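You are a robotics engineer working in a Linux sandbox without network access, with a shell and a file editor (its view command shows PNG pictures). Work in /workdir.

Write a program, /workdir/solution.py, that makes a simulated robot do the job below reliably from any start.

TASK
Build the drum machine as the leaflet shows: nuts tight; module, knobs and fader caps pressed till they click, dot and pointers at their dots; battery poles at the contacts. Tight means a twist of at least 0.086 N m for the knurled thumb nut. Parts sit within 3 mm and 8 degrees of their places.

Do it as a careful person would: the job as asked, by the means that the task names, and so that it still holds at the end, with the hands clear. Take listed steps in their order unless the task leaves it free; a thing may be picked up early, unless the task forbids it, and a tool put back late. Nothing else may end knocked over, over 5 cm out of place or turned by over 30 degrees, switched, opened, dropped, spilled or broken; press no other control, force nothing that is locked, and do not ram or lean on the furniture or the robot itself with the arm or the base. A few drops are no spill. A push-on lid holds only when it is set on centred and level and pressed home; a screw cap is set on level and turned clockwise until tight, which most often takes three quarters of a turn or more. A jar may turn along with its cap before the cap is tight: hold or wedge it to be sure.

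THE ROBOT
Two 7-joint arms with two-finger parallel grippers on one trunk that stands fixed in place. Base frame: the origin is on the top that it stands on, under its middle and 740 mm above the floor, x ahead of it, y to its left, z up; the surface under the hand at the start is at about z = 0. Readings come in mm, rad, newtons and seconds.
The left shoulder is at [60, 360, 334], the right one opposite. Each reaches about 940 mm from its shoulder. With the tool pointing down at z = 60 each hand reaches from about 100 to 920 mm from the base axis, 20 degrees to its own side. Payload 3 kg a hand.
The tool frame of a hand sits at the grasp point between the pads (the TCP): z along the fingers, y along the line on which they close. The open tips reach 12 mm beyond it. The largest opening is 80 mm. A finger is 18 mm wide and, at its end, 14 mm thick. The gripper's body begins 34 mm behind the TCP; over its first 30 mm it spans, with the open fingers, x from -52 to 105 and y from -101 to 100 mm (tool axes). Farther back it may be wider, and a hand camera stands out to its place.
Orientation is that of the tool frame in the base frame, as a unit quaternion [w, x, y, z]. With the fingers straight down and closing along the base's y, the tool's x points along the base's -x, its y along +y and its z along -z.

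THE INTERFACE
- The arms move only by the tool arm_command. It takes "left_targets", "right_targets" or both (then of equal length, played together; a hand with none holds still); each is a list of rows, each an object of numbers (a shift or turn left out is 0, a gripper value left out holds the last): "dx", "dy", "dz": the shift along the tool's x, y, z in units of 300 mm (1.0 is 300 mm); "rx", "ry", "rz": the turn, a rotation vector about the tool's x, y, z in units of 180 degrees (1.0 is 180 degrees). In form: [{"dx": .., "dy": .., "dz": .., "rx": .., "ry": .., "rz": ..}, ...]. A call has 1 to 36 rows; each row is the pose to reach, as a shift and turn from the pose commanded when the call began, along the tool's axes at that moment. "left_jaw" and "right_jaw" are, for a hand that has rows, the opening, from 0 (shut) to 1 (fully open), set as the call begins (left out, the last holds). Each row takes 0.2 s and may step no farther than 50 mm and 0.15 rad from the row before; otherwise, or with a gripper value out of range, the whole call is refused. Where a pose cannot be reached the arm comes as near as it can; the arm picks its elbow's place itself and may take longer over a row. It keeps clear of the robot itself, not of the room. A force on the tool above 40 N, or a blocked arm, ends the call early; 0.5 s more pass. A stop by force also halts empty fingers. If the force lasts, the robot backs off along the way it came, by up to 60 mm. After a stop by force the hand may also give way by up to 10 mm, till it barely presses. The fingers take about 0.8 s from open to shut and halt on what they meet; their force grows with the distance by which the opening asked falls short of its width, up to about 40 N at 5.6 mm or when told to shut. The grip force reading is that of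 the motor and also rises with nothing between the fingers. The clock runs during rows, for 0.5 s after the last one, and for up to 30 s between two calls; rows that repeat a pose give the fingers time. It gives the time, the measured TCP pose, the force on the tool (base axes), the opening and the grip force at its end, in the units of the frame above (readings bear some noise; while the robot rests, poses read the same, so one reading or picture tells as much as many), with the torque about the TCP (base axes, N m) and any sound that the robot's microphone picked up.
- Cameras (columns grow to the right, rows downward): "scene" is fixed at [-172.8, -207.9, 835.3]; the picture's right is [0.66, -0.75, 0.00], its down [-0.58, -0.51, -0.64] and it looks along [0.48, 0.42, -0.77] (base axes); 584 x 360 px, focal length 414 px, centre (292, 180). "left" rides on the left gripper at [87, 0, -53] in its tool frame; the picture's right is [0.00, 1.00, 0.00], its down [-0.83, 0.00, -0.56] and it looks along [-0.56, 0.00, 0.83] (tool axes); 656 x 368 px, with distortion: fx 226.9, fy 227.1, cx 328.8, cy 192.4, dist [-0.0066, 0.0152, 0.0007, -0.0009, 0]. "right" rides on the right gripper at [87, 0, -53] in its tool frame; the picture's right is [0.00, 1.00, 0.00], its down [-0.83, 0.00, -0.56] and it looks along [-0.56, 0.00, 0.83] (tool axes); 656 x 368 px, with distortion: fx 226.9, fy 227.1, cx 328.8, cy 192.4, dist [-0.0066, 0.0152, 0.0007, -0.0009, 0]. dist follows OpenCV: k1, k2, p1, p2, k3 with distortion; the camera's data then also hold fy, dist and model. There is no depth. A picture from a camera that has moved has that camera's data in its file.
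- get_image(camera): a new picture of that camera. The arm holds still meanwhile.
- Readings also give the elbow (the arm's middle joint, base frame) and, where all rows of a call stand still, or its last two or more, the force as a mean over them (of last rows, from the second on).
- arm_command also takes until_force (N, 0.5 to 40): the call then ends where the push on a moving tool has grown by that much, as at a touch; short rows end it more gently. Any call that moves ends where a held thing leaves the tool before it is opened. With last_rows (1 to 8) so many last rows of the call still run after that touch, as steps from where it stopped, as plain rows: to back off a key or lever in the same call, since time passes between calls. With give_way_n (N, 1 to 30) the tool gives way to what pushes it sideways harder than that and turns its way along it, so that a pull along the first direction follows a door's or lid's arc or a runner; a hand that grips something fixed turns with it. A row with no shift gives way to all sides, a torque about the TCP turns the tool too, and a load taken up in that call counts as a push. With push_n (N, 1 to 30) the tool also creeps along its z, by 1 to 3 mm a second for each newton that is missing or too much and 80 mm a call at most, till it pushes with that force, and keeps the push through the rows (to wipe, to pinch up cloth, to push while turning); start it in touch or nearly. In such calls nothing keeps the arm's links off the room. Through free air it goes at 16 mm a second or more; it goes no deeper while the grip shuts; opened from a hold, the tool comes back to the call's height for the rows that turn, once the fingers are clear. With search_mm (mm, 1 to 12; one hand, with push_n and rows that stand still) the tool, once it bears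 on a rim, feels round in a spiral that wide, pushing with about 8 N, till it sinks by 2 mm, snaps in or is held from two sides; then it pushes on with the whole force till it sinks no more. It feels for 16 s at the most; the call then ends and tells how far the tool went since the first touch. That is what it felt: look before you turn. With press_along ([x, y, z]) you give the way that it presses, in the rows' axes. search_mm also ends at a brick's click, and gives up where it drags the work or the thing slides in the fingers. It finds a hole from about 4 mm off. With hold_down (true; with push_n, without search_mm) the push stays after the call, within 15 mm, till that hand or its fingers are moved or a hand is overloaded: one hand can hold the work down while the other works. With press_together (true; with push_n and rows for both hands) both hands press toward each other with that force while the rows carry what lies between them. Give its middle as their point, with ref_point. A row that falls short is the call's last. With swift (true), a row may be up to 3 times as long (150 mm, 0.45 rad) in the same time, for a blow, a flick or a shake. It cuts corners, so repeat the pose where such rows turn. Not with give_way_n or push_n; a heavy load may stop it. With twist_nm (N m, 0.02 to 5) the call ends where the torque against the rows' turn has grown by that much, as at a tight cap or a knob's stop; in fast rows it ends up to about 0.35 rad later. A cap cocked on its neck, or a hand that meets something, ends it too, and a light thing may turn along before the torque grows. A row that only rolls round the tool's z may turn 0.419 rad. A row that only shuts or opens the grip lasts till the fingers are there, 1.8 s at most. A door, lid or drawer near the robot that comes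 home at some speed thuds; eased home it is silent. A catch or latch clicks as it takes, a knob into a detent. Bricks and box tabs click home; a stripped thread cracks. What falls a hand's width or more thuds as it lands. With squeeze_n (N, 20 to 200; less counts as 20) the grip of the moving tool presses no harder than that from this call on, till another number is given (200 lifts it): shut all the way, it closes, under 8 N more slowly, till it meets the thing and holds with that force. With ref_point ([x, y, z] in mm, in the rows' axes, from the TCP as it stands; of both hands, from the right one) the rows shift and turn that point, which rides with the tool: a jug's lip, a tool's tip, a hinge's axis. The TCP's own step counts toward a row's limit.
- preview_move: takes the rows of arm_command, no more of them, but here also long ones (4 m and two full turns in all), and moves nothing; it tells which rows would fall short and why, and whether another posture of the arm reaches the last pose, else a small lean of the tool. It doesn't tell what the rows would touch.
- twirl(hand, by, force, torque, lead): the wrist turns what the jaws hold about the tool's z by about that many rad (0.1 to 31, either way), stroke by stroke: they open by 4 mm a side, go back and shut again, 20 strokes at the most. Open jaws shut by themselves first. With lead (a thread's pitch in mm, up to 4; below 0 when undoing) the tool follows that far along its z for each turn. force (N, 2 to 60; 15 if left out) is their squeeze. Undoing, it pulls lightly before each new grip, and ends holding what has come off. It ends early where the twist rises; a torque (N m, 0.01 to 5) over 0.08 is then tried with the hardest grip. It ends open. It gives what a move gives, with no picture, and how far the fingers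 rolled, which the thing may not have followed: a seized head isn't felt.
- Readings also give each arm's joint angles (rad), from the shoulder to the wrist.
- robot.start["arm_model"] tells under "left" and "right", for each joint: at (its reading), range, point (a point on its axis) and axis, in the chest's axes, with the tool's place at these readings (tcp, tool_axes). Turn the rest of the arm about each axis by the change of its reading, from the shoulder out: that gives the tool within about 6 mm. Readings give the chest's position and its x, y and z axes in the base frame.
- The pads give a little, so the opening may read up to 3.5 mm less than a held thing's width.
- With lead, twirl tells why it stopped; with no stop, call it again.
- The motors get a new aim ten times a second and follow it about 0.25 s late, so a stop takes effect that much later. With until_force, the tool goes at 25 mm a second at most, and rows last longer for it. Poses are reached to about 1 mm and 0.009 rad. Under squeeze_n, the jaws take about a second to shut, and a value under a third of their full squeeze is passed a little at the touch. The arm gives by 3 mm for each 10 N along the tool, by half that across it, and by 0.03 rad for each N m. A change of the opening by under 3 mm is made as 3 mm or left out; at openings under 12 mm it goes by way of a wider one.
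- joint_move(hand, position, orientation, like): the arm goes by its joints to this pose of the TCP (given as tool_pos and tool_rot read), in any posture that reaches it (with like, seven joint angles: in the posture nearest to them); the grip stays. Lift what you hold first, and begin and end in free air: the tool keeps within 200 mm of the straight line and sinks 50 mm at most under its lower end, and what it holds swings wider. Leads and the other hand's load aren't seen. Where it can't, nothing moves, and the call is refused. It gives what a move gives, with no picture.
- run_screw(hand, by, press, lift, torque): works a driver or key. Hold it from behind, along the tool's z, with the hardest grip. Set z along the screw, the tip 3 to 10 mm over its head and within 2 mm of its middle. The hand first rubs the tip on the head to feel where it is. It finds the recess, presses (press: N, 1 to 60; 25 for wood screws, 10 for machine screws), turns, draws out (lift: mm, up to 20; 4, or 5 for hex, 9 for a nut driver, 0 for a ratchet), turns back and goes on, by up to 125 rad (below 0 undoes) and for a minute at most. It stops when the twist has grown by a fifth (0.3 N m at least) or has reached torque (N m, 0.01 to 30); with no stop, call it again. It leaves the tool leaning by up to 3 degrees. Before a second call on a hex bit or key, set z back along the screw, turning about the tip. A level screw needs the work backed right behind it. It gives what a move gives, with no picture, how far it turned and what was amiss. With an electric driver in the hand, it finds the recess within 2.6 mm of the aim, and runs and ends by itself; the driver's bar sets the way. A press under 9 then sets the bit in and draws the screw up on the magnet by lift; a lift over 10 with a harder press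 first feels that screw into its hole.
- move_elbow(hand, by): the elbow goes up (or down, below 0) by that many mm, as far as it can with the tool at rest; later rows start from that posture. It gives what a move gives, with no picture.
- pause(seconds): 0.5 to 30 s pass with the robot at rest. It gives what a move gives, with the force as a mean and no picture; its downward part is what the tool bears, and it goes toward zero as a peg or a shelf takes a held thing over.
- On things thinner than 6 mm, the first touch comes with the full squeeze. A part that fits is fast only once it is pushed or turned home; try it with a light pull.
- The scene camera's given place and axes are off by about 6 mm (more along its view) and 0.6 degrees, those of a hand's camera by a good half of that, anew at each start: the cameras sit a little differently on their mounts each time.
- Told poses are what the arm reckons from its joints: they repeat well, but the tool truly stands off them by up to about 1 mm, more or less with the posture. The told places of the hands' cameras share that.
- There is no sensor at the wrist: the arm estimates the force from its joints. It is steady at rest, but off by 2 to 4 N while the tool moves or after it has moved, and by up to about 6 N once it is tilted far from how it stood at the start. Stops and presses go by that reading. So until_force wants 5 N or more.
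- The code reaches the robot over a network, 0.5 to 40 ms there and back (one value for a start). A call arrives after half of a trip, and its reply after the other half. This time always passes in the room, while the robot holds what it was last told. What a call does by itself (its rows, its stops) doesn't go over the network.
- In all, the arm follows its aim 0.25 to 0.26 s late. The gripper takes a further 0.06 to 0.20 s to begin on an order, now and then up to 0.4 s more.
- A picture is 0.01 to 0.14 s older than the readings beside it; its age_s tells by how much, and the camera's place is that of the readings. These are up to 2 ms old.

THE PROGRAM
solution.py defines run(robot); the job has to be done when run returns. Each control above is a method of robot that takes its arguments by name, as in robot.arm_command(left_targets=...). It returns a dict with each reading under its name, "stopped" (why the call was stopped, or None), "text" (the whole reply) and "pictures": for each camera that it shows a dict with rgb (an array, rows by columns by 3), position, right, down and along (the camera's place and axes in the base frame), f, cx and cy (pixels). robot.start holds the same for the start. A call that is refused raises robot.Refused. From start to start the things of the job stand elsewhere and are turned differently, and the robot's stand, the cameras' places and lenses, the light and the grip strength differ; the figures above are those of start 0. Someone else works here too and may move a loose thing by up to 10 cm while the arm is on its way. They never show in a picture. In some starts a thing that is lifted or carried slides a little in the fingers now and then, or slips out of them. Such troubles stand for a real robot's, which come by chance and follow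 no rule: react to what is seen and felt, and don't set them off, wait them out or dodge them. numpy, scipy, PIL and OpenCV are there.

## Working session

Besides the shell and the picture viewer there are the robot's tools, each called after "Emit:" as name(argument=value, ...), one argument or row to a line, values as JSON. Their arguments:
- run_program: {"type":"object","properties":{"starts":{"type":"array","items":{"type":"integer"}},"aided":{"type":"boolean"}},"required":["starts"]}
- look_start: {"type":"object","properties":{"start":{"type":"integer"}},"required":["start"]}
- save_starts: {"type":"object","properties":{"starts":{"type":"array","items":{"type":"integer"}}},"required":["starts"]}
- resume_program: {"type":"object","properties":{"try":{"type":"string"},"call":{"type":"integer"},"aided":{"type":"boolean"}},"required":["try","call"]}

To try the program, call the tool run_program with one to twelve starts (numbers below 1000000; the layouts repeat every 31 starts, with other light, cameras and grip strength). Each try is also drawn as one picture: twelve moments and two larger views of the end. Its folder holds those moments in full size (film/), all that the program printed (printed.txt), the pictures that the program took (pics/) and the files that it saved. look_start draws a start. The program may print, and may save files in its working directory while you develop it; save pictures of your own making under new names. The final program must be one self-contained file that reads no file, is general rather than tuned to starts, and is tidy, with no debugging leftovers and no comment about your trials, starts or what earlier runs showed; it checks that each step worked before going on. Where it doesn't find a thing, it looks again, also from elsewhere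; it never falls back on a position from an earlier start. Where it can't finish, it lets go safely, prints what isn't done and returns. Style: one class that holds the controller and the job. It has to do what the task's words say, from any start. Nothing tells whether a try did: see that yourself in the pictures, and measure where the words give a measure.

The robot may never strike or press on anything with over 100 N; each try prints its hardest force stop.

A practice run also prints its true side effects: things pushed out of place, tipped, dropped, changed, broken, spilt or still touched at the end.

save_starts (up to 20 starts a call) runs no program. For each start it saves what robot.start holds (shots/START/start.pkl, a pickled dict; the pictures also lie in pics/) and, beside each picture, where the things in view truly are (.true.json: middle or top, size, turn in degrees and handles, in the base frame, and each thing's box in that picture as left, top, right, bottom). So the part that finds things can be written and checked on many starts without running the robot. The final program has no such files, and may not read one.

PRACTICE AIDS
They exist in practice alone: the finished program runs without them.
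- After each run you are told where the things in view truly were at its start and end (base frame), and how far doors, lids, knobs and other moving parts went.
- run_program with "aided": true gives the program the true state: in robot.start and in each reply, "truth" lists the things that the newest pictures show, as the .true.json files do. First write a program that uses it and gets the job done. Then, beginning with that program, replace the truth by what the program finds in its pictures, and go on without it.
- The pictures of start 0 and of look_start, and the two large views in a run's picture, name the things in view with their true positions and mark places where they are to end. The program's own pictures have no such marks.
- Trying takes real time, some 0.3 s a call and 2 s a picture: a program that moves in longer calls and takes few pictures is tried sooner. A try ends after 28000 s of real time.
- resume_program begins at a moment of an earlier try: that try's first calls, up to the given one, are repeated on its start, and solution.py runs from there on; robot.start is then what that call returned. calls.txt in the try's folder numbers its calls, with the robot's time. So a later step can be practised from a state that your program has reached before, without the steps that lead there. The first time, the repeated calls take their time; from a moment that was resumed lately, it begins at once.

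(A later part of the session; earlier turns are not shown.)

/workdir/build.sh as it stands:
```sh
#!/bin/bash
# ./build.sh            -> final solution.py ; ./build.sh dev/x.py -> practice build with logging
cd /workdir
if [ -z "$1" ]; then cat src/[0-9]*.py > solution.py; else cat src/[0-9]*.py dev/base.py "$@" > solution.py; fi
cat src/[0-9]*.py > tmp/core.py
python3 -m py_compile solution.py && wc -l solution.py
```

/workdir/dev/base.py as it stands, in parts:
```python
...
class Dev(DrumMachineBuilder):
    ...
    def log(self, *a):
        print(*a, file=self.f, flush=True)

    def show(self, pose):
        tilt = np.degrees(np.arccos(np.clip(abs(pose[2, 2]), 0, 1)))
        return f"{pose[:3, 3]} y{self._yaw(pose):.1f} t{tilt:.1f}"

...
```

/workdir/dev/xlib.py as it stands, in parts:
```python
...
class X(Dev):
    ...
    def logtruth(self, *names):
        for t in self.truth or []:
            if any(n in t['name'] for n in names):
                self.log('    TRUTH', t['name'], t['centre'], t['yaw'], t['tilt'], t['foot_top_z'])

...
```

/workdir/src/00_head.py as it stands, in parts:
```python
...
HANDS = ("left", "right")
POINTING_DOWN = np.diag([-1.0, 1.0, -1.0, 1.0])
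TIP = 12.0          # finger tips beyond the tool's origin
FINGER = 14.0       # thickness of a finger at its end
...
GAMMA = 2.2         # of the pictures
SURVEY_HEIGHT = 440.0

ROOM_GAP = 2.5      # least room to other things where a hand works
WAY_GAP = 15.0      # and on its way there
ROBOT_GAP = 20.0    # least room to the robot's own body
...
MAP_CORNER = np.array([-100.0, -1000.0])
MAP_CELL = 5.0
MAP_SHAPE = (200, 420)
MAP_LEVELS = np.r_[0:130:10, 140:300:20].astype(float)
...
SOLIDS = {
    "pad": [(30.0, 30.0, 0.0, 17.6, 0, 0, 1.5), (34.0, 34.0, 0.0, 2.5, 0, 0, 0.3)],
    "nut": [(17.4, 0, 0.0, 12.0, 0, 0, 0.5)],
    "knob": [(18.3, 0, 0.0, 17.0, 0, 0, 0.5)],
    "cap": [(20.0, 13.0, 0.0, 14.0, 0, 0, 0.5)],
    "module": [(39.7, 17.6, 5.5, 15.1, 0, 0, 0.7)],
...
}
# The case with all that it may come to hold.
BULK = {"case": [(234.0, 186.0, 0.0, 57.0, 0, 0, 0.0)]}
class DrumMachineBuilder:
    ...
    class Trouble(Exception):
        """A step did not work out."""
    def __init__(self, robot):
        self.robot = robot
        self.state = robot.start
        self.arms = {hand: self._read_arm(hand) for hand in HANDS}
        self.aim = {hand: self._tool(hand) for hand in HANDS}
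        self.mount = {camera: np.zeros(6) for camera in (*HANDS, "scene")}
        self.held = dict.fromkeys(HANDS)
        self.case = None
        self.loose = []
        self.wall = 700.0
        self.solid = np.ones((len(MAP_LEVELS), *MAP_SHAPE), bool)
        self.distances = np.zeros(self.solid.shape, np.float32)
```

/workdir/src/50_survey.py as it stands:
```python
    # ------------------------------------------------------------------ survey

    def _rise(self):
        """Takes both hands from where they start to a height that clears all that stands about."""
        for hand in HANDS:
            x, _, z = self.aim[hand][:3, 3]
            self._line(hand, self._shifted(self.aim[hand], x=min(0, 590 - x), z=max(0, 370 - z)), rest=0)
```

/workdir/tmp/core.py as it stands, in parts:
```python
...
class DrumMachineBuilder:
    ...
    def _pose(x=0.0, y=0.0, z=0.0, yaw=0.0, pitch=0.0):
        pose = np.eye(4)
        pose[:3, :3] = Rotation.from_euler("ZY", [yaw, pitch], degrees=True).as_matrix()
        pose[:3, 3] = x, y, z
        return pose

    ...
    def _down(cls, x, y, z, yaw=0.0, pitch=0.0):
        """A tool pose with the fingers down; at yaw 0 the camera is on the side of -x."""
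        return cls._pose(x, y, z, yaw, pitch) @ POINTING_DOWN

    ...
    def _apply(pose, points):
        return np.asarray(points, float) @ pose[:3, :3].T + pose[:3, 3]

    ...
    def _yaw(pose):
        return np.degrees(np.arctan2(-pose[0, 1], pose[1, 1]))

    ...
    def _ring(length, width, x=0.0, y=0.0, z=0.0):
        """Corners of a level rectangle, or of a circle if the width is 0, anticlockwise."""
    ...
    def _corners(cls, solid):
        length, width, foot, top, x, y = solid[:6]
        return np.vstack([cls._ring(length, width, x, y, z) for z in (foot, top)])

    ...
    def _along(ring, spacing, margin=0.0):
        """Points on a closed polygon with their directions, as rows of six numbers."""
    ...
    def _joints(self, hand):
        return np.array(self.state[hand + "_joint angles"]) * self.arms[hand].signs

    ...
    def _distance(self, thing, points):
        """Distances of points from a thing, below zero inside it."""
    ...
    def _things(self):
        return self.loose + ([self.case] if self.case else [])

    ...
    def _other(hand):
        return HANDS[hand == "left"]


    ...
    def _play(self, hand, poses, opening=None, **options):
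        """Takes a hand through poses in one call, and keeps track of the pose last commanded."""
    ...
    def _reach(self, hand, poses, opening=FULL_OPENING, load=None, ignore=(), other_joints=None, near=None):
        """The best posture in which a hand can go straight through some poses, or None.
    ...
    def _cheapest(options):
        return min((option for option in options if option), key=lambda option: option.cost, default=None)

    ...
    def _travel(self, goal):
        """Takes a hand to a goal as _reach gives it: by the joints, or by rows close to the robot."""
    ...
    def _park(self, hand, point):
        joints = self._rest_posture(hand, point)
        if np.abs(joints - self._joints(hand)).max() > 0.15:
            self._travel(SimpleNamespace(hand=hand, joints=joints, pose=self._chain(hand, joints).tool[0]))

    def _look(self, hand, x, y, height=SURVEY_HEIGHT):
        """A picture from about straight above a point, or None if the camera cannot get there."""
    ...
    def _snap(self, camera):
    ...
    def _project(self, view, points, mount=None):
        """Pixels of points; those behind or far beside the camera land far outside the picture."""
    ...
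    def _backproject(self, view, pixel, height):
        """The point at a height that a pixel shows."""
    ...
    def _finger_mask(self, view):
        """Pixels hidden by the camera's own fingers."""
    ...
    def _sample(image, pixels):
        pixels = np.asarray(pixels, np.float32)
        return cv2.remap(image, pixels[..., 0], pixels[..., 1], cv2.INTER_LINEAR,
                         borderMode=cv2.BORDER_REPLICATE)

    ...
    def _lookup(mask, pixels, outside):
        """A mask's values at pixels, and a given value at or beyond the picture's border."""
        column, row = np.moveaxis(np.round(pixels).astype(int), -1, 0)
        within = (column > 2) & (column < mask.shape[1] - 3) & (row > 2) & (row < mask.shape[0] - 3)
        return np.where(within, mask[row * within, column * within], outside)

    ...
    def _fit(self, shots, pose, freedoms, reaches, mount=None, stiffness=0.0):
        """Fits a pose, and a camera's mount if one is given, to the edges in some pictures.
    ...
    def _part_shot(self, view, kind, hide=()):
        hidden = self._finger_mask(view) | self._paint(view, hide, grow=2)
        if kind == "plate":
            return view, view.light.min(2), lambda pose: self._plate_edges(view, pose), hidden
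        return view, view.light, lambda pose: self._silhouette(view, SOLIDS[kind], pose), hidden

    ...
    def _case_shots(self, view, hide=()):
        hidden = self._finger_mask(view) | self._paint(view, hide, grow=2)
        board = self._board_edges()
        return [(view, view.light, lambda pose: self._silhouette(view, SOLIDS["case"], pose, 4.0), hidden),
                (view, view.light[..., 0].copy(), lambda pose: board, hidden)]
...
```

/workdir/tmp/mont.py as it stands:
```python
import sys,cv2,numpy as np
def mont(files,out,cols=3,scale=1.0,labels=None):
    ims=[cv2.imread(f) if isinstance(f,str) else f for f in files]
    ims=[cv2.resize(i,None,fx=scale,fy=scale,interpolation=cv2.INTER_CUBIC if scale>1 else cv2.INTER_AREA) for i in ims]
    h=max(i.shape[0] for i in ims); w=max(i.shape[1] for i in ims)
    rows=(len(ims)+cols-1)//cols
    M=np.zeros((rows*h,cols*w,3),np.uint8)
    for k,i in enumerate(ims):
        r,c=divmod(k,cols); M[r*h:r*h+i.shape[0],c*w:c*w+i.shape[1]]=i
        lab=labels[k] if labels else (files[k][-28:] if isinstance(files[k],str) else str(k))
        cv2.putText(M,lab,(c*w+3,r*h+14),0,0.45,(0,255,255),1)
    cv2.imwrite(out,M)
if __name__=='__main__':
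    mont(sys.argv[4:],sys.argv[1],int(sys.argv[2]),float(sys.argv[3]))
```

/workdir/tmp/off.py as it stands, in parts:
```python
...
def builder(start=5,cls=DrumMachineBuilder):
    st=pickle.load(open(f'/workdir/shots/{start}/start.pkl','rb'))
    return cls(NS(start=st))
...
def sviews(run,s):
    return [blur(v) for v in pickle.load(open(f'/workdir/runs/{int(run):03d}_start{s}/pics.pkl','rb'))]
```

View /workdir/tmp/a.png

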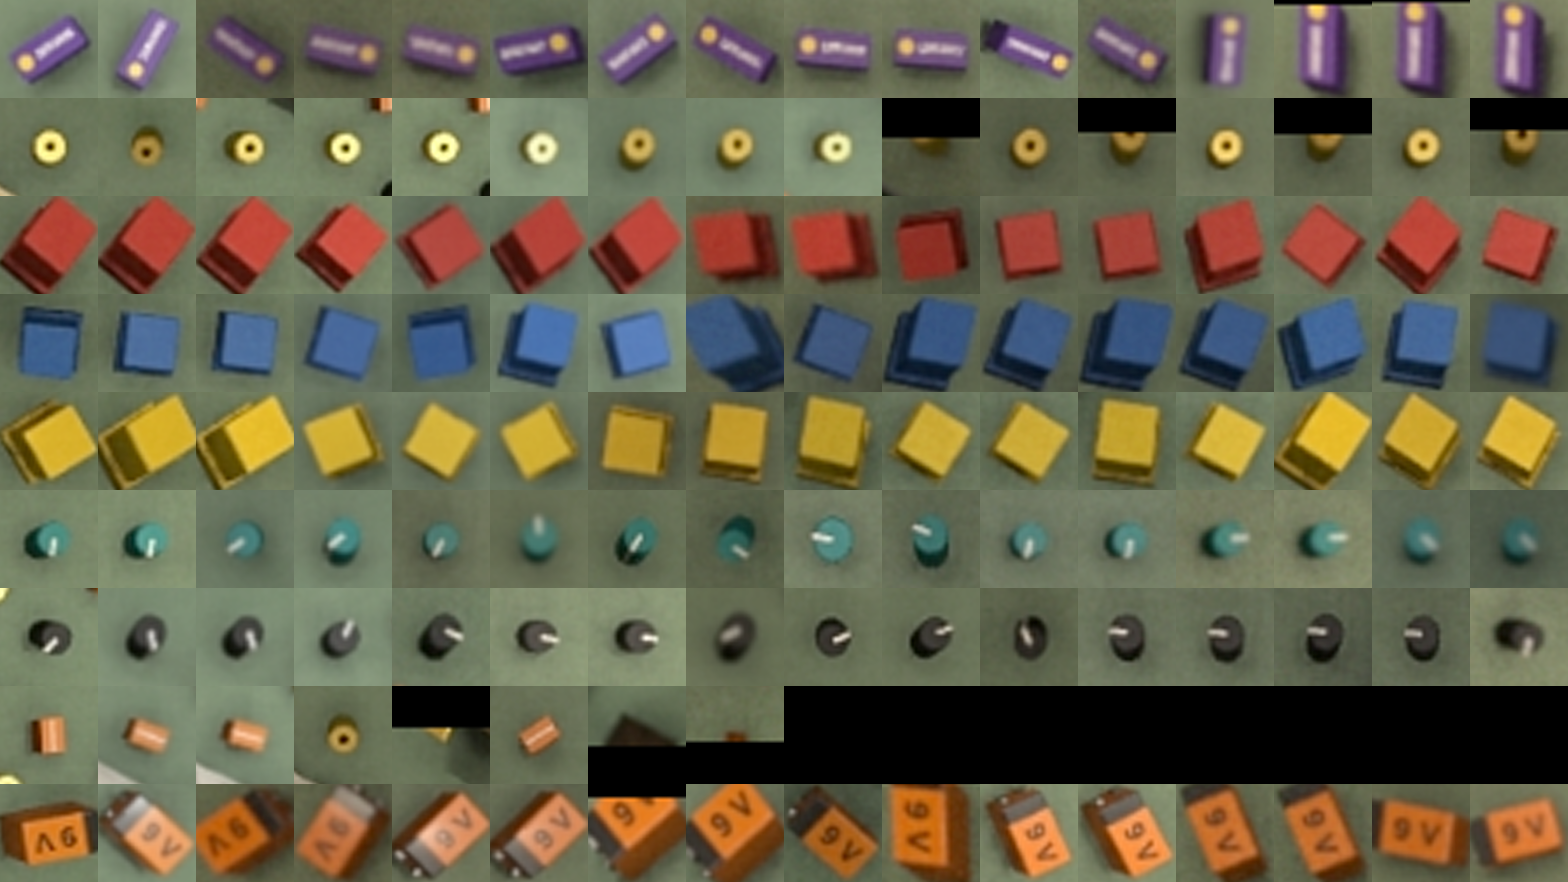

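```bash
cd /workdir && python3 - <<'E'
h=open('src/00_head.py').read()
h=h.replace('''# The case with all that it may come to hold.''','''# Colours beside the table's own, as (least hue, greatest hue, least saturation); see _tint.
COLOURS = {"red": (-12, 14, 0.7), "orange": (-55, 10, 0.3), "yellow": (-88, -51, 0.27), "blue": (95, 135, 0.35),
           "teal": (140, 181, 0.22), "purple": (45, 80, 0.33)}
# The small parts: how many there are of each, and by how many degrees each can turn and look the same.
STOCK = {("module", "purple"): 1, ("battery", "orange"): 1, ("pad", "red"): 2, ("pad", "blue"): 2,
         ("pad", "yellow"): 2, ("nut", "yellow"): 4, ("knob", "black"): 2, ("knob", "teal"): 2, ("cap", "orange"): 2}
SYMMETRY = {"pad": 90, "cap": 180, "module": 180, "battery": 180, "nut": 0, "knob": 0}
# Marks that tell which way a part faces: points on them, and the tint that they stand out by.
MARKS = {
    "module": ([(-12.5 + x, y, 15.1) for x in (-2, 0, 2) for y in (-2, 0, 2)], (0, -1, 0)),
    "battery": ([(x, y, 17.1) for x in (-19, -16) for y in (-7, 0, 7)], (-1, 1, 0)),
    "knob": ([(x, y, 17.0) for x in (-0.7, 0, 0.7) for y in (4, 5, 6, 7, 8)], (0, 0, 1)),
}
# Where a part's colour does not cover all of it.
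COLOURED = {"battery": [(36.0, 25.6, 0.0, 17.1, 6.0, 0, 0.0)]}
# The case with all that it may come to hold.''')
h=h.replace('''        self.case = None
''','''        self.table_tint = {}
        self.case = None
''')
open('src/00_head.py','w').write(h)
E
cat > src/48_find.py <<'E'
    # ------------------------------------------------------------------ finding things

    def _tint(self, view):
        """Adds to a view how its pixels differ from the table: in red, in blue and in brightness.

        The three are logarithms, and the first two, taken against green, give hue and saturation.
        """
        if hasattr(view, "tint"):
            return view
        logs = np.log(view.rgb + 6)
        tint = np.dstack([logs[..., 0] - logs[..., 1], logs[..., 2] - logs[..., 1], logs.mean(2)])
        if view.camera not in self.table_tint:
            counts, reds, blues = np.histogram2d(tint[..., 0].ravel(), tint[..., 1].ravel(), 40,
                                                 [(-0.35, 0.02), (-0.6, -0.1)])
            red, blue = np.unravel_index(ndimage.gaussian_filter(counts, 1.5).argmax(), counts.shape)
            like = np.hypot(tint[..., 0] - reds[red], tint[..., 1] - blues[blue]) < 0.07
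            self.table_tint[view.camera] = np.median(tint[like], 0)
        view.tint = tint - self.table_tint[view.camera]
        view.saturation = np.hypot(view.tint[..., 0], view.tint[..., 1])
        view.hue = np.degrees(np.arctan2(view.tint[..., 1], view.tint[..., 0]))
        view.fingers = self._finger_mask(view)
        view.table = (view.saturation < 0.09) & (np.abs(view.tint[..., 2] + 0.3) < 0.9) & ~view.fingers
        view.table = cv2.medianBlur(view.table.astype(np.uint8), 3) > 0
        if view.table.mean() > 0.1:
            view.tint[..., 2] -= np.median(view.tint[view.table, 2])
        return view

    def _coloured(self, view, colour):
        if colour == "black":
            return (view.saturation < 0.3) & (view.tint[..., 2] < -0.25) & ~view.table & ~view.fingers
        low, high, least = COLOURS[colour]
        mask = ((view.hue - low) % 360 < high - low) & (view.saturation > least) & ~view.fingers
        return mask & ~self._coloured(view, "red") if colour == "orange" else mask

    def _blobs(self, view, colour):
        """The patches of a colour, each with its convex outline and the share of table around it."""
        size = int(np.clip(2 * view.focal[0] / view.centre[2], 1, 4))
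        kernel = cv2.getStructuringElement(cv2.MORPH_ELLIPSE, (2 * size + 1,) * 2)
        mask = cv2.morphologyEx(self._coloured(view, colour).astype(np.uint8), cv2.MORPH_CLOSE, kernel)
        mask = cv2.morphologyEx(mask, cv2.MORPH_OPEN, cv2.getStructuringElement(cv2.MORPH_CROSS, (3, 3)))
        for contour in cv2.findContours(mask, cv2.RETR_LIST, cv2.CHAIN_APPROX_SIMPLE)[0]:
            hull = cv2.convexHull(contour)[:, 0].astype(np.float32)
            area = cv2.contourArea(hull)
            if area > 14 and -cv2.contourArea(contour, oriented=True) > 0.6 * area:
                moments = cv2.moments(hull)
                middle = np.array([moments["m10"], moments["m01"]]) / moments["m00"]
                rim = self._along(np.c_[hull - middle, np.zeros(len(hull))], 2.0)[:, :2]
                rim += rim / np.linalg.norm(rim, axis=1, keepdims=True) * (2.5 + size)
                free = self._lookup(view.table, middle + rim, False).mean()
                yield SimpleNamespace(hull=hull, area=area, middle=middle, free=free)

    def _match(self, view, blob, kind, level=0.0):
        """The pose in which a part that stands at some level covers a patch best, and how well."""
        corners = np.vstack([self._corners(solid) for solid in COLOURED.get(kind, SOLIDS[kind])])
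        inside = corners.mean(0)
        place = self._backproject(view, blob.middle, level + inside[2])
        best = 0.0, None
        for yaw in range(0, SYMMETRY[kind] or 1, 6):
            pose = self._pose(yaw=yaw)
            pose[:3, 3] = place - pose[:3, :3] @ inside
            hull = cv2.convexHull(self._project(view, self._apply(pose, corners)).astype(np.float32))
            area = cv2.contourArea(hull)
            if not 0.35 < blob.area / max(area, 1) < 2.2:
                break
            common = cv2.intersectConvexConvex(hull, blob.hull)[0]
            best = max(best, (common / (area + blob.area - common), pose), key=lambda pair: pair[0])
        if best[1] is None or kind not in MARKS:
            return best
        return best[0], self._faced(view, kind, best[1], inside)

    def _faced(self, view, kind, pose, about=(0.0, 0.0, 0.0)):
        """The pose turned, among those that look alike, so that the part's mark is where it shows."""
        points, tint = MARKS[kind]
        poses = [pose @ self._pose(*about, yaw) @ self._pose(*-np.array(about))
                 for yaw in range(0, 360, SYMMETRY[kind] or 1)]
        pixels = self._project(view, np.array([self._apply(pose, points) for pose in poses]))
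        shown = self._sample(view.tint, pixels).mean(1) @ tint
        return poses[ndimage.gaussian_filter1d(shown, len(shown) / 72, mode="wrap").argmax()]

    def _sightings(self, view, sorts=STOCK):
        """The small parts that a view shows on the table."""
        self._tint(view)
        found = []
        for colour in sorted({colour for _, colour in sorts}):
            for blob in self._blobs(view, colour):
                for kind in [kind for kind, own in sorts if own == colour and blob.free > 0.3]:
                    cover, pose = self._match(view, blob, kind)
                    if cover > 0.45:
                        found.append(SimpleNamespace(kind=kind, colour=colour, pose=pose, view=view,
                                                     score=cover * min(1.0, 0.3 + blob.free)))
        return found

    def _parts_in(self, views, sorts=STOCK):
        """The small parts that several views agree on, the surest first."""
        sightings = sorted((seen for view in views for seen in self._sightings(view, sorts)),
                           key=lambda seen: -seen.score)
        parts = []
        while sightings:
            part = sightings[0]
            same = [seen for seen in sightings if self._sort(seen) == self._sort(part) and self._apart(seen, part) < 16]
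            sightings = [seen for seen in sightings if not any(seen is other for other in same)]
            weights = [seen.score * (seen.view.centre[2] / np.linalg.norm(seen.view.centre - seen.pose[:3, 3])) ** 4
                       for seen in same]
            place = np.average([seen.pose[:3, 3] for seen in same], 0, weights)
            part = SimpleNamespace(kind=part.kind, colour=part.colour, pose=same[np.argmax(weights)].pose.copy(),
                                   score=sum(seen.score for seen in same))
            part.pose[:3, 3] = place
            for view in views:
                pixel = self._project(view, place + [0, 0, 8])
                if not any(seen.view is view for seen in same) and not self._lookup(view.fingers, pixel, True):
                    part.score -= 0.6 if self._lookup(view.table, pixel, False) else 0.2
            parts.append(part)
        kept = []
        for part in sorted(parts, key=lambda part: -part.score - (part.kind == "battery")):
            if part.score > 0.3 and all(self._distance(other, part.pose[:3, 3]) > 6 for other in kept):
                kept.append(part)
        return kept

    @staticmethod
    def _sort(part):
        return part.kind, part.colour

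    @staticmethod
    def _apart(one, other):
        return np.linalg.norm(one.pose[:2, 3] - other.pose[:2, 3])

    def _grid(self, height):
        """The middles of the map's cells, at a height."""
        cells = np.moveaxis(np.indices(MAP_SHAPE), 0, -1) * MAP_CELL + MAP_CORNER
        return np.dstack([cells, np.full(MAP_SHAPE, height)])

    def _rectangles(self, views, length, width, height, count):
        """The poses in which a rectangle at some height best fills a gap in the table that views show."""
        grid = self._grid(height)
        pixels = [self._project(self._tint(view), grid) for view in views]
        table = np.any([self._lookup(view.table, at, False) for view, at in zip(views, pixels)], 0)
        seen = np.any([~self._lookup(view.fingers, at, True) for view, at in zip(views, pixels)], 0)
        filled = np.where(table, -1.0, seen).astype(np.float32)
        around = np.moveaxis(np.indices((71, 71)) - 35, 0, -1) * MAP_CELL
        yaws = np.arange(0, 180, 3)
        scores = []
        for yaw in yaws:
            out = (np.abs(around @ self._pose(yaw=yaw)[:2, :2]) - [length / 2, width / 2]).max(2)
            kernel = np.where(out < -20, 0.15, np.clip(-out / 5, -1, 1) * (out < 15)).astype(np.float32)
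            scores.append(cv2.filter2D(filled, -1, kernel / np.abs(kernel).sum()))
        best = np.max(scores, 0)
        peaks = np.argwhere((best == ndimage.maximum_filter(best, 9)) & (best > 0.3))
        peaks = sorted(map(tuple, peaks), key=lambda cell: -best[cell])[:count]
        return [self._pose(*grid[cell][:2], 0.0, yaws[np.argmax(scores, 0)[cell]]) for cell in peaks]

    def _find_large(self, kind, views):
        """The empty case or the loose plate: the best fit among the gaps of its size, or None."""
        length, width, height = (234.0, 186.0, 30.0) if kind == "case" else (208.0, 180.0, 3.0)
        fits = []
        for guess in self._rectangles(views, length, width, height, 4):
            showing = sorted(views, key=lambda view: -self._showing(view, guess))[:2]
            for view in showing:
                shots = self._case_shots(view) if kind == "case" else [self._part_shot(view, kind)]
                fits += [self._fit(shots, guess @ self._pose(yaw=yaw), ON_TABLE, (4, 3, 2, 2)) for yaw in (0, 180)]
        best = max(fits, key=lambda fit: fit.share * fit.matched, default=None)
        return best and best.share > 0.45 and SimpleNamespace(kind=kind, colour=None, pose=best.pose, score=best.share)

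    def _showing(self, view, pose):
        """How much of a large thing a view shows, and how squarely."""
        points = self._apply(pose, [(x, y, 20) for x in range(-100, 101, 40) for y in range(-80, 81, 40)])
        shown = ~self._lookup(self._tint(view).fingers, self._project(view, points), True)
        return shown.mean() ** 2 * view.centre[2] / np.linalg.norm(view.centre - pose[:3, 3])

    def _carve(self, views):
        """Takes out of the map all that lies on or above the lines of sight to the bare table."""
        for view in views:
            bare = cv2.erode(self._tint(view).table.astype(np.uint8), np.ones((3, 3), np.uint8)) > 0
            cells = np.argwhere(self.solid)
            points = np.c_[cells[:, 1:] * MAP_CELL + MAP_CORNER, MAP_LEVELS[cells[:, 0]]]
            passed = self._lookup(bare, self._project(view, points), False) & (points[:, 2] < view.centre[2] - 30)
            self.solid[tuple(cells[passed].T)] = False
            self.solid = np.logical_and.accumulate(self.solid)
        ground = self._grid(0.0)
        depths = np.flatnonzero((~self.solid[0]).sum(1) >= 12)
        self.wall = max(self.wall, ground[depths.max(initial=0), 0, 0])
        own = ground[..., 0] < 60
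        for arm in self.arms.values():
            own |= np.linalg.norm(ground[..., :2] - arm.shoulder[:2], axis=2) < 100
        self.solid[:, own | (np.linalg.norm(ground, axis=2) < 90)] = False
        for thing in self._things():
            small = thing.kind in SYMMETRY
            covered = self._distance(thing, ground) < (14 if small else 22)
            self.solid[:, covered & ~(small & self.solid[MAP_LEVELS == 70][0])] = False
        for level, solid in zip(self.distances, self.solid):
            level[:] = (cv2.distanceTransform((~solid).astype(np.uint8), cv2.DIST_L2, 5) - 0.5) * MAP_CELL

E
python3 - <<'E'
h=open('/workdir/src/00_head.py').read()
h=h.replace('''TIP = 12.0 ''','''ON_TABLE = np.eye(6)[[0, 1, 5]]     # the twists that a standing thing can make
TIP = 12.0 ''')
open('/workdir/src/00_head.py','w').write(h)
E
./build.sh; cd tmp; cat > t22.py <<'E'
from off import *
import time,collections
def alltruth(V):
    T={}
    for v in V:
        for t in v.truth or []: T[(t['name'],tuple(t['centre']))]=t
    return list(T.values())
def survey(run,s):
    b=builder(s%31); A=sviews(run,s); V=[v for v in A if v.tag=='survey' and v.camera!='scene']
    t=time.time()
    b.case=b._find_large('case',V); plate=b._find_large('plate',V); t1=time.time()
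    P=b._parts_in(V); t2=time.time()
    return b,A,V,plate,P,(t1-t,t2-t1)
if __name__=='__main__':
  run=int(sys.argv[1]); ims=[]
  for s in map(int,sys.argv[2:]):
    b,A,V,plate,P,tt=survey(run,s); T=alltruth(A)
    def err(p,sym=360):
        c=[t for t in T if p.kind in t['name'] and (p.kind not in('pad','knob') or p.colour in t['name'])]
        if not c: return None
        t=min(c,key=lambda t:np.hypot(*(p.pose[:2,3]-t['centre'][:2]))); d=np.hypot(*(p.pose[:2,3]-t['centre'][:2]))
        return None if d>20 else (round(d),round((b._yaw(p.pose)-t['yaw']+sym/2)%sym-sym/2) if p.kind!='nut' else 0)
    line=f"s{s} t{tt[0]:.1f}/{tt[1]:.1f} "+' '.join(f"{p.kind}{err(p)}{p.score:.2f}" if p else 'MISSING' for p in (b.case,plate))
    n=collections.Counter(); worst=0; low=9
    for p in P:
        k=b._sort(p); n[k]+=1; e=err(p,{'pad':90,'cap':180}.get(p.kind,360))
        if n[k]>STOCK[k]: line+=f" extra:{k}{p.pose[:2,3].round()}{p.score:.1f}"; continue
        b.loose.append(p); low=min(low,p.score)
        if e is None: line+=f" unk:{p.kind}{p.pose[:2,3].round()}{p.score:.1f}" if p.kind!='cap' else ''
        elif e[0]>6 or abs(e[1])>14: line+=f" off:{p.kind}{e}"
    line+=''.join(f" MISS{k}" for k in STOCK if n[k]<STOCK[k])
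    if plate: b.loose.append(plate)
    t=time.time(); b._carve(V); print(line,f"low{low:.1f} carve{time.time()-t:.1f} wall{b.wall}")
    H=(b.solid*(MAP_LEVELS[:,None,None]+10)).max(0)
    im=cv2.applyColorMap((H/290*255).astype(np.uint8),cv2.COLORMAP_TURBO); im[H==0]=255
    im=cv2.resize(im,None,fx=2,fy=2,interpolation=cv2.INTER_NEAREST)
    for p in b._things():
        for so in BULK.get(p.kind,SOLIDS[p.kind]): cv2.polylines(im,[(((b._apply(p.pose,b._ring(so[0],so[1],so[4],so[5]))[:,:2]-MAP_CORNER)/MAP_CELL*2+.5)[:,::-1]).round().astype(np.int32)],True,(0,0,0))
    ims.append(np.ascontiguousarray(im[::-1,::-1]))
  mont(ims[:6],'a.png',2,1,sys.argv[2:8])
E
python3 t22.py 26 0 5 8 17
```

```text
944 solution.py
s0 t1.7/0.8 case(8, 0)0.91 MISSING unk:knob[366. -38.]2.0 off:module(8, 2) unk:knob[294.  95.]1.7 off:pad(7, 0) unk:pad[ 428. -321.]0.9 extra:('pad', 'yellow')[125. 154.]0.8 extra:('pad', 'yellow')[ 432. -475.]0.6 extra:('knob', 'black')[ 405. -780.]0.6 extra:('knob', 'black')[ 409. -709.]0.4 extra:('pad', 'yellow')[ 318. -578.]0.4 extra:('cap', 'orange')[ 241. -554.]0.3 low0.9 carve0.9 wall750.0
s5 t1.6/0.8 case(3, 0)0.91 plate(3, 0)1.00 unk:knob[459. -58.]2.8 unk:knob[ 486. -330.]2.3 extra:('battery', 'orange')[ 247. -885.]0.6 extra:('battery', 'orange')[ 471. -380.]0.3 extra:('pad', 'yellow')[ 302. -390.]0.9 extra:('pad', 'yellow')[ 430. -578.]0.8 extra:('knob', 'black')[ 411. -950.]0.5 extra:('pad', 'yellow')[ 230. -976.]0.4 extra:('pad', 'yellow')[ 427. -723.]0.4 extra:('pad', 'yellow')[ 303. -466.]0.3 extra:('knob', 'black')[ 410. -881.]0.3 low1.7 carve0.9 wall745.0
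s8 t1.7/0.6 case(1, 0)0.72 plate(4, 1)1.00 unk:knob[ 419. -463.]1.7 extra:('battery', 'orange')[  455. -1029.]0.5 extra:('cap', 'orange')[ 242. -542.]0.9 extra:('pad', 'yellow')[ 303. -989.]0.5 extra:('pad', 'yellow')[ 299. -629.]0.5 extra:('pad', 'yellow')[ 424. -887.]0.4 extra:('pad', 'yellow')[ 424. -738.]0.3 low0.6 carve0.9 wall745.0
s17 t1.6/0.7 case(1, 0)0.83 plate(3, 0)1.00 unk:knob[ 300. -342.]2.2 unk:knob[ 434. -392.]1.8 extra:('battery', 'orange')[  459. -1033.]0.4 extra:('pad', 'yellow')[ 307. -993.]0.6 extra:('pad', 'yellow')[ 427. -891.]0.5 extra:('pad', 'yellow')[ 427. -742.]0.4 extra:('nut', 'yellow')[ 251. -625.]0.4 low1.7 carve0.9 wall750.0
```

View /workdir/tmp/a.png

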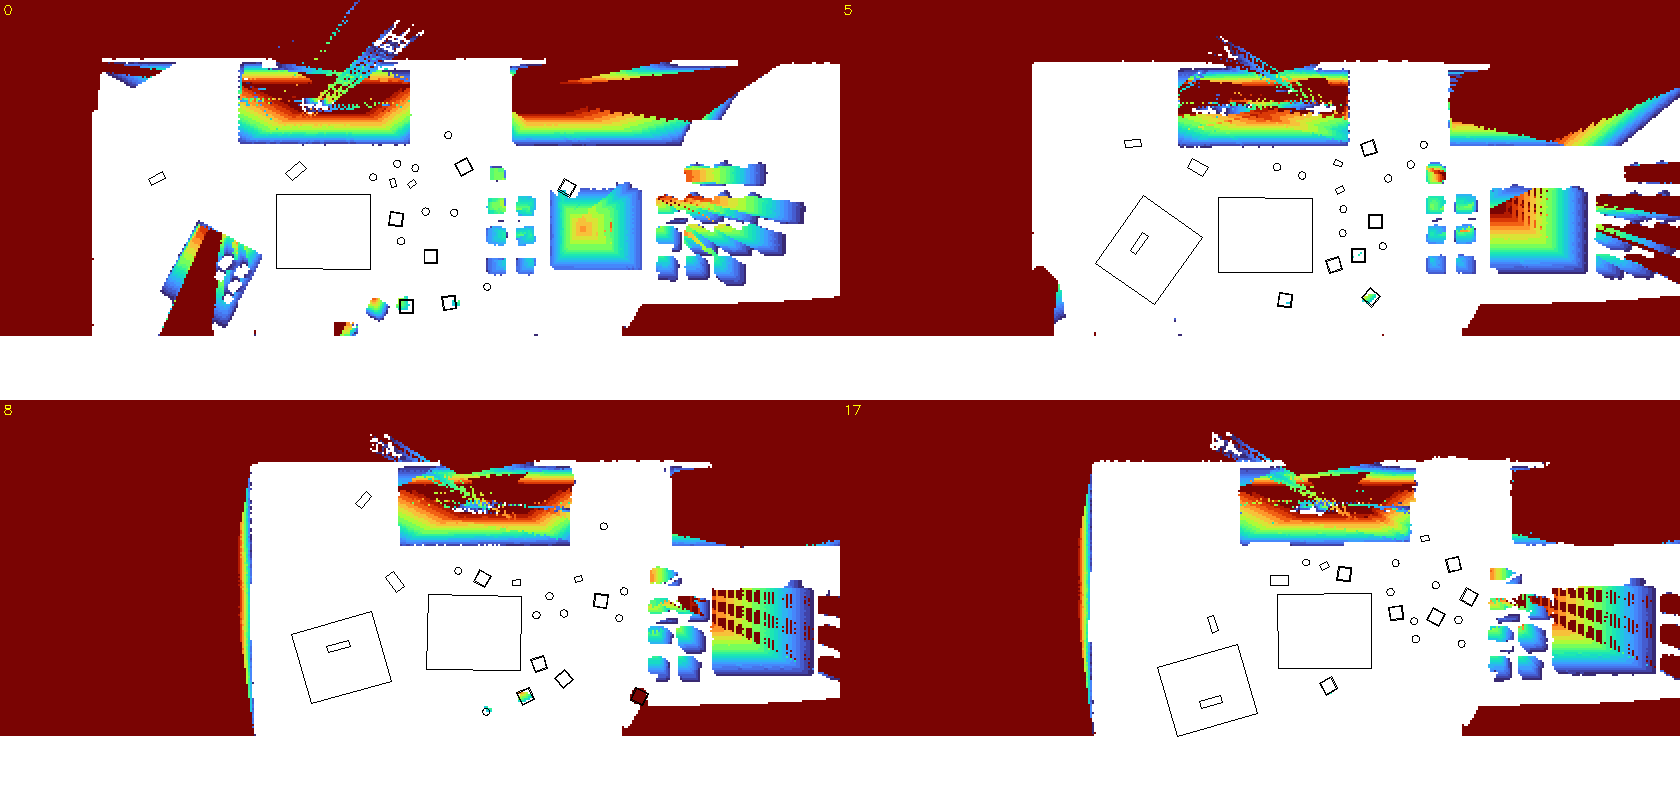

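```bash
cd /workdir
python3 - <<'E'
s=open('src/48_find.py').read()
s=s.replace('''            bare = cv2.erode(self._tint(view).table.astype(np.uint8), np.ones((3, 3), np.uint8)) > 0
''','''            patches = ndimage.label(ndimage.binary_erosion(self._tint(view).table, np.ones((3, 3))))[0]
            bare = (patches > 0) & (np.bincount(patches.ravel())[patches] > 2500)
''')
open('src/48_find.py','w').write(s)
h=open('src/00_head.py').read()
h=h.replace('''SURVEY_HEIGHT = 440.0
''','''SURVEY_HEIGHT = 440.0
SURVEY_SPOTS = {"left": [(230, 650), (440, 640), (650, 520), (650, 190), (400, 270), (170, 160)],
                "right": [(170, -140), (390, -60), (650, -120), (650, -430), (440, -400), (270, -520)]}
''')
open('src/00_head.py','w').write(h)
E
cat >> src/50_survey.py <<'E'
    def _take_over(self, hand, point):
        """Gets the other arm out of the way of work at a point."""
        self._park(self._other(hand), point)

    def _survey(self):
        """Maps the room, finds the kit and calibrates both cameras."""
        self._rise()
        views = []
        for hand in HANDS:
            self._take_over(hand, np.array([320.0, 60.0]))
            views += filter(None, [self._look(hand, x, y) for x, y in SURVEY_SPOTS[hand]])
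        self.case = self._find_large("case", views)
        if not self.case:
            raise self.Trouble("the case is not to be seen")
        self._carve(views)
        for hand in reversed(HANDS):
            self._calibrate(hand, [view for view in views if view.camera == hand])
        self.loose = list(filter(None, [self._find_large("plate", views)]))
        for part in self._parts_in(views):
            if sum(self._sort(part) == self._sort(other) for other in self.loose) < STOCK[self._sort(part)]:
                self.loose.append(part)
        self.solid[:] = True
        self._carve(views)

    def _calibrate(self, hand, views):
        """Finds how a hand's camera sits on its mount, from several sides of the empty case."""
        self._take_over(hand, self.case.pose[:3, 3])
        views = [view for view in views if self._showing(view, self.case.pose) > 0.4]
        goals = []
        for yaw in range(0, 360, 45):
            for x, y in [(0, 0), (60, 0), (-60, 0), (0, 50), (0, -50)]:
                goal = self._reach(hand, [self.case.pose @ self._down(x, y, 115, yaw)], near=self._joints(hand))
                if goal:
                    goal.cost += np.hypot(x, y) / 100
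                    goals.append(goal)
        for _ in range(2):
            goal = self._cheapest(goals)
            if not goal:
                raise self.Trouble(f"the {hand} camera cannot get over the case")
            self._travel(goal)
            self._settle(hand)
            views.append(self._snap(hand))
            for other in goals:
                other.cost += 3 * (1 + goal.pose[:3, 0] @ other.pose[:3, 0])
        shots = [self._case_shots(view)[1] for view in views]
        rough = self._fit(shots[:-2] or shots, self.case.pose, ON_TABLE, (4, 3, 2), np.zeros(6))
        fit = self._fit(shots, rough.pose, ON_TABLE, (9, 6, 4, 3, 2, 2), rough.mount)
        if fit.share < 0.5:
            raise self.Trouble(f"the {hand} camera's pictures of the case do not agree")
        self.case.pose, self.mount[hand] = fit.pose, fit.mount

    def _settle(self, hand):
        self._play(hand, [self.aim[hand]])

E
cat > dev/e16.py <<'E'


class E(X):
    def _fit(self, shots, pose, freedoms, reaches, mount=None, **k):
        f = super()._fit(shots, pose, freedoms, reaches, mount, **k)
        if mount is not None: self.log('CAL', len(shots), self.show(f.pose), f.mount, f.matched, round(f.share, 2))
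        return f

    def _calibrate(self, hand, views):
        self.tag = 'calib'
        super()._calibrate(hand, views)

    def main(self):
        self.tag = 'survey'
        self._survey()
        self.logtruth('case')
        pickle.dump(dict(mount=self.mount, case=self.case, loose=self.loose, solid=self.solid, distances=self.distances.astype(np.float16), wall=self.wall, table_tint=self.table_tint), open('world.pkl', 'wb'))
        self.log('LOOSE', len(self.loose), [(p.kind, p.colour, round(p.score, 1)) for p in self.loose])


JOB = E
E
./build.sh dev/xlib.py dev/e16.py
```

```text
1193 solution.py
```

Emit:
run_program(
  starts=[0,1,7,8],
  aided=true,
)

```text
start 0: the program ran to its end; ended at 88 s after 51 calls; force stops 0; side effects: none; picture: runs/027_start0/film.png
truly, at the start (base frame, mm): drum machine case middle [320.0, 281.0, 26.0], turned -90.0 degrees; square battery middle [466.0, 357.0, 9.0], turned -48.0 degrees; red drum pad middle [259.0, 19.0, 9.0], turned 81.0 degrees; blue drum pad middle [134.0, 75.0, 9.0], turned -90.0 degrees; yellow drum pad middle [350.0, 106.0, 9.0], turned -10.0 degrees; blue drum pad middle [478.0, -61.0, 9.0], turned 114.0 degrees; yellow drum pad middle [128.0, 146.0, 9.0], turned -118.0 degrees; red drum pad middle [143.0, -26.0, 9.0], turned 173.0 degrees; face plate middle [210.0, 562.0, 9.0], turned -28.0 degrees; sound module middle [442.0, 704.0, 8.0], turned 118.0 degrees; knurled thumb nut middle [478.0, 62.0, 6.0], turned -100.0 degrees; knurled thumb nut middle [181.0, -122.0, 6.0], turned 113.0 degrees; knurled thumb nut middle [558.0, -19.0, 6.0], turned -24.0 degrees; knurled thumb nut middle [450.0, 165.0, 6.0], turned 102.0 degrees; black pointer knob middle [485.0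, 108.0, 9.0], turned -103.0 degrees; teal pointer knob middle [371.0, 33.0, 9.0], turned -67.0 degrees
truly, at the end (base frame, mm): drum machine case middle [320.0, 281.0, 26.0], turned -90.0 degrees; square battery middle [466.0, 357.0, 9.0], turned -48.0 degrees; red drum pad middle [259.0, 19.0, 9.0], turned 81.0 degrees; blue drum pad middle [134.0, 75.0, 9.0], turned -90.0 degrees; yellow drum pad middle [350.0, 106.0, 9.0], turned -10.0 degrees; blue drum pad middle [478.0, -61.0, 9.0], turned 114.0 degrees; yellow drum pad middle [128.0, 146.0, 9.0], turned -118.0 degrees; red drum pad middle [143.0, -26.0, 9.0], turned 173.0 degrees; face plate middle [210.0, 562.0, 9.0], turned -28.0 degrees; sound module middle [442.0, 704.0, 8.0], turned 118.0 degrees; knurled thumb nut middle [478.0, 62.0, 6.0], turned -100.0 degrees; knurled thumb nut middle [181.0, -122.0, 6.0], turned 113.0 degrees; knurled thumb nut middle [558.0, -19.0, 6.0], turned -24.0 degrees; knurled thumb nut middle [450.0, 165.0, 6.0], turned 102.0 degrees; black pointer knob middle [485.0, 108.0, 9.0], turned -103.0 degrees; teal pointer knob middle [371.0, 33.0, 9.0], turned -67.0 degrees

start 1: the program ran to its end; ended at 84 s after 48 calls; force stops 0; side effects: none; picture: runs/027_start1/film.png
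truly, at the start (base frame, mm): drum machine case middle [320.0, 85.0, 26.0], turned -90.0 degrees; square battery middle [468.0, 160.0, 9.0], turned 79.0 degrees; red drum pad middle [150.0, -36.0, 9.0], turned 155.0 degrees; blue drum pad middle [229.0, -85.0, 9.0], turned 13.0 degrees; yellow drum pad middle [518.0, -175.0, 9.0], turned 88.0 degrees; blue drum pad middle [479.0, -87.0, 9.0], turned 129.0 degrees; yellow drum pad middle [599.0, -253.0, 9.0], turned 142.0 degrees; red drum pad middle [213.0, -248.0, 9.0], turned 97.0 degrees; face plate middle [278.0, 417.0, 9.0], turned 122.0 degrees; knurled thumb nut middle [459.0, 62.0, 6.0], turned 128.0 degrees; knurled thumb nut middle [178.0, 74.0, 6.0], turned 30.0 degrees; knurled thumb nut middle [113.0, -218.0, 6.0], turned 116.0 degrees; knurled thumb nut middle [253.0, -150.0, 6.0], turned 23.0 degrees; black pointer knob middle [318.0, -93.0, 9.0], turned -45.0 degrees; teal pointer knob middle [324.0, -174.0, 9.0], turned -113.0 degrees; black pointer knob middle [408.0, -101.0, 9.0], turned 92.0 degrees
truly, at the end (base frame, mm): drum machine case middle [320.0, 85.0, 26.0], turned -90.0 degrees; square battery middle [468.0, 160.0, 9.0], turned 79.0 degrees; red drum pad middle [150.0, -36.0, 9.0], turned 155.0 degrees; blue drum pad middle [229.0, -85.0, 9.0], turned 13.0 degrees; yellow drum pad middle [518.0, -175.0, 9.0], turned 88.0 degrees; blue drum pad middle [479.0, -87.0, 9.0], turned 129.0 degrees; yellow drum pad middle [599.0, -253.0, 9.0], turned 142.0 degrees; red drum pad middle [213.0, -248.0, 9.0], turned 97.0 degrees; face plate middle [278.0, 417.0, 9.0], turned 122.0 degrees; sound module middle [449.0, 499.0, 8.0], turned -176.0 degrees; knurled thumb nut middle [459.0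, 62.0, 6.0], turned 128.0 degrees; knurled thumb nut middle [178.0, 74.0, 6.0], turned 30.0 degrees; knurled thumb nut middle [113.0, -218.0, 6.0], turned 116.0 degrees; knurled thumb nut middle [253.0, -150.0, 6.0], turned 23.0 degrees; black pointer knob middle [318.0, -93.0, 9.0], turned -45.0 degrees; teal pointer knob middle [324.0, -174.0, 9.0], turned -113.0 degrees

start 7: the program ran to its end; ended at 86 s after 51 calls; force stops 0; side effects: none; picture: runs/027_start7/film.png
truly, at the start (base frame, mm): drum machine case middle [319.0, 167.0, 26.0], turned -91.0 degrees; square battery middle [487.0, 256.0, 9.0], turned -14.0 degrees; red drum pad middle [245.0, -169.0, 9.0], turned -48.0 degrees; blue drum pad middle [72.0, 83.0, 9.0], turned 137.0 degrees; yellow drum pad middle [481.0, -63.0, 9.0], turned -8.0 degrees; blue drum pad middle [168.0, 14.0, 9.0], turned -67.0 degrees; yellow drum pad middle [15.0, -124.0, 9.0], turned -90.0 degrees; red drum pad middle [485.0, 179.0, 9.0], turned -119.0 degrees; face plate middle [342.0, 416.0, 9.0], turned -89.0 degrees; sound module middle [481.0, 316.0, 8.0], turned 46.0 degrees; knurled thumb nut middle [198.0, 268.0, 6.0], turned 176.0 degrees; knurled thumb nut middle [497.0, 32.0, 6.0], turned 3.0 degrees; knurled thumb nut middle [254.0, -4.0, 6.0], turned -52.0 degrees; knurled thumb nut middle [323.0, -7.0, 6.0], turned -94.0 degrees; black pointer knob middle [359.0, -49.0, 9.0], turned 52.0 degrees; teal pointer knob middle [300.0, -132.0, 9.0], turned -95.0 degrees
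truly, at the end (base frame, mm): drum machine case middle [319.0, 167.0, 26.0], turned -91.0 degrees; square battery middle [487.0, 256.0, 9.0], turned -14.0 degrees; red drum pad middle [245.0, -169.0, 9.0], turned -48.0 degrees; blue drum pad middle [72.0, 83.0, 9.0], turned 137.0 degrees; yellow drum pad middle [481.0, -63.0, 9.0], turned -8.0 degrees; blue drum pad middle [168.0, 14.0, 9.0], turned -67.0 degrees; yellow drum pad middle [15.0, -124.0, 9.0], turned -90.0 degrees; red drum pad middle [485.0, 179.0, 9.0], turned -119.0 degrees; face plate middle [342.0, 416.0, 9.0], turned -89.0 degrees; sound module middle [481.0, 316.0, 8.0], turned 46.0 degrees; knurled thumb nut middle [198.0, 268.0, 6.0], turned 176.0 degrees; knurled thumb nut middle [497.0, 32.0, 6.0], turned 3.0 degrees; knurled thumb nut middle [254.0, -4.0, 6.0], turned -52.0 degrees; knurled thumb nut middle [323.0, -7.0, 6.0], turned -94.0 degrees; black pointer knob middle [359.0, -49.0, 9.0], turned 52.0 degrees; teal pointer knob middle [300.0, -132.0, 9.0], turned -95.0 degrees

start 8: the program ran to its end; ended at 86 s after 49 calls; force stops 0; side effects: none; picture: runs/027_start8/film.png
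truly, at the start (base frame, mm): drum machine case middle [314.0, -88.0, 26.0], turned -91.0 degrees; square battery middle [442.0, 108.0, 9.0], turned 35.0 degrees; blue drum pad middle [158.0, -216.0, 9.0], turned 27.0 degrees; yellow drum pad middle [239.0, -250.0, 9.0], turned 107.0 degrees; blue drum pad middle [202.0, -311.0, 9.0], turned -135.0 degrees; yellow drum pad middle [396.0, -403.0, 9.0], turned -99.0 degrees; red drum pad middle [453.0, -111.0, 9.0], turned -127.0 degrees; face plate middle [257.0, 243.0, 9.0], turned -75.0 degrees; sound module middle [649.0, 184.0, 8.0], turned 139.0 degrees; knurled thumb nut middle [471.0, -51.0, 6.0], turned -110.0 degrees; knurled thumb nut middle [351.0, -448.0, 6.0], turned 90.0 degrees; knurled thumb nut middle [120.0, -119.0, 6.0], turned 13.0 degrees; knurled thumb nut middle [581.0, -410.0, 6.0], turned 35.0 degrees; black pointer knob middle [362.0, -244.0, 9.0], turned -162.0 degrees; teal pointer knob middle [365.0, -312.0, 9.0], turned -176.0 degrees; black pointer knob middle [409.0, -277.0, 9.0], turned -159.0 degrees
truly, at the end (base frame, mm): drum machine case middle [314.0, -88.0, 26.0], turned -91.0 degrees; square battery middle [442.0, 108.0, 9.0], turned 35.0 degrees; blue drum pad middle [158.0, -216.0, 9.0], turned 27.0 degrees; yellow drum pad middle [239.0, -250.0, 9.0], turned 107.0 degrees; blue drum pad middle [202.0, -311.0, 9.0], turned -135.0 degrees; yellow drum pad middle [396.0, -403.0, 9.0], turned -99.0 degrees; red drum pad middle [453.0, -111.0, 9.0], turned -127.0 degrees; face plate middle [257.0, 243.0, 9.0], turned -75.0 degrees; knurled thumb nut middle [471.0, -51.0, 6.0], turned -110.0 degrees; knurled thumb nut middle [351.0, -448.0, 6.0], turned 90.0 degrees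; knurled thumb nut middle [120.0, -119.0, 6.0], turned 13.0 degrees; knurled thumb nut middle [581.0, -410.0, 6.0], turned 35.0 degrees; teal pointer knob middle [420.0, -462.0, 9.0], turned -164.0 degrees; drum machine leaflet middle [629.0, -115.0, 133.0], turned -90.0 degrees
```

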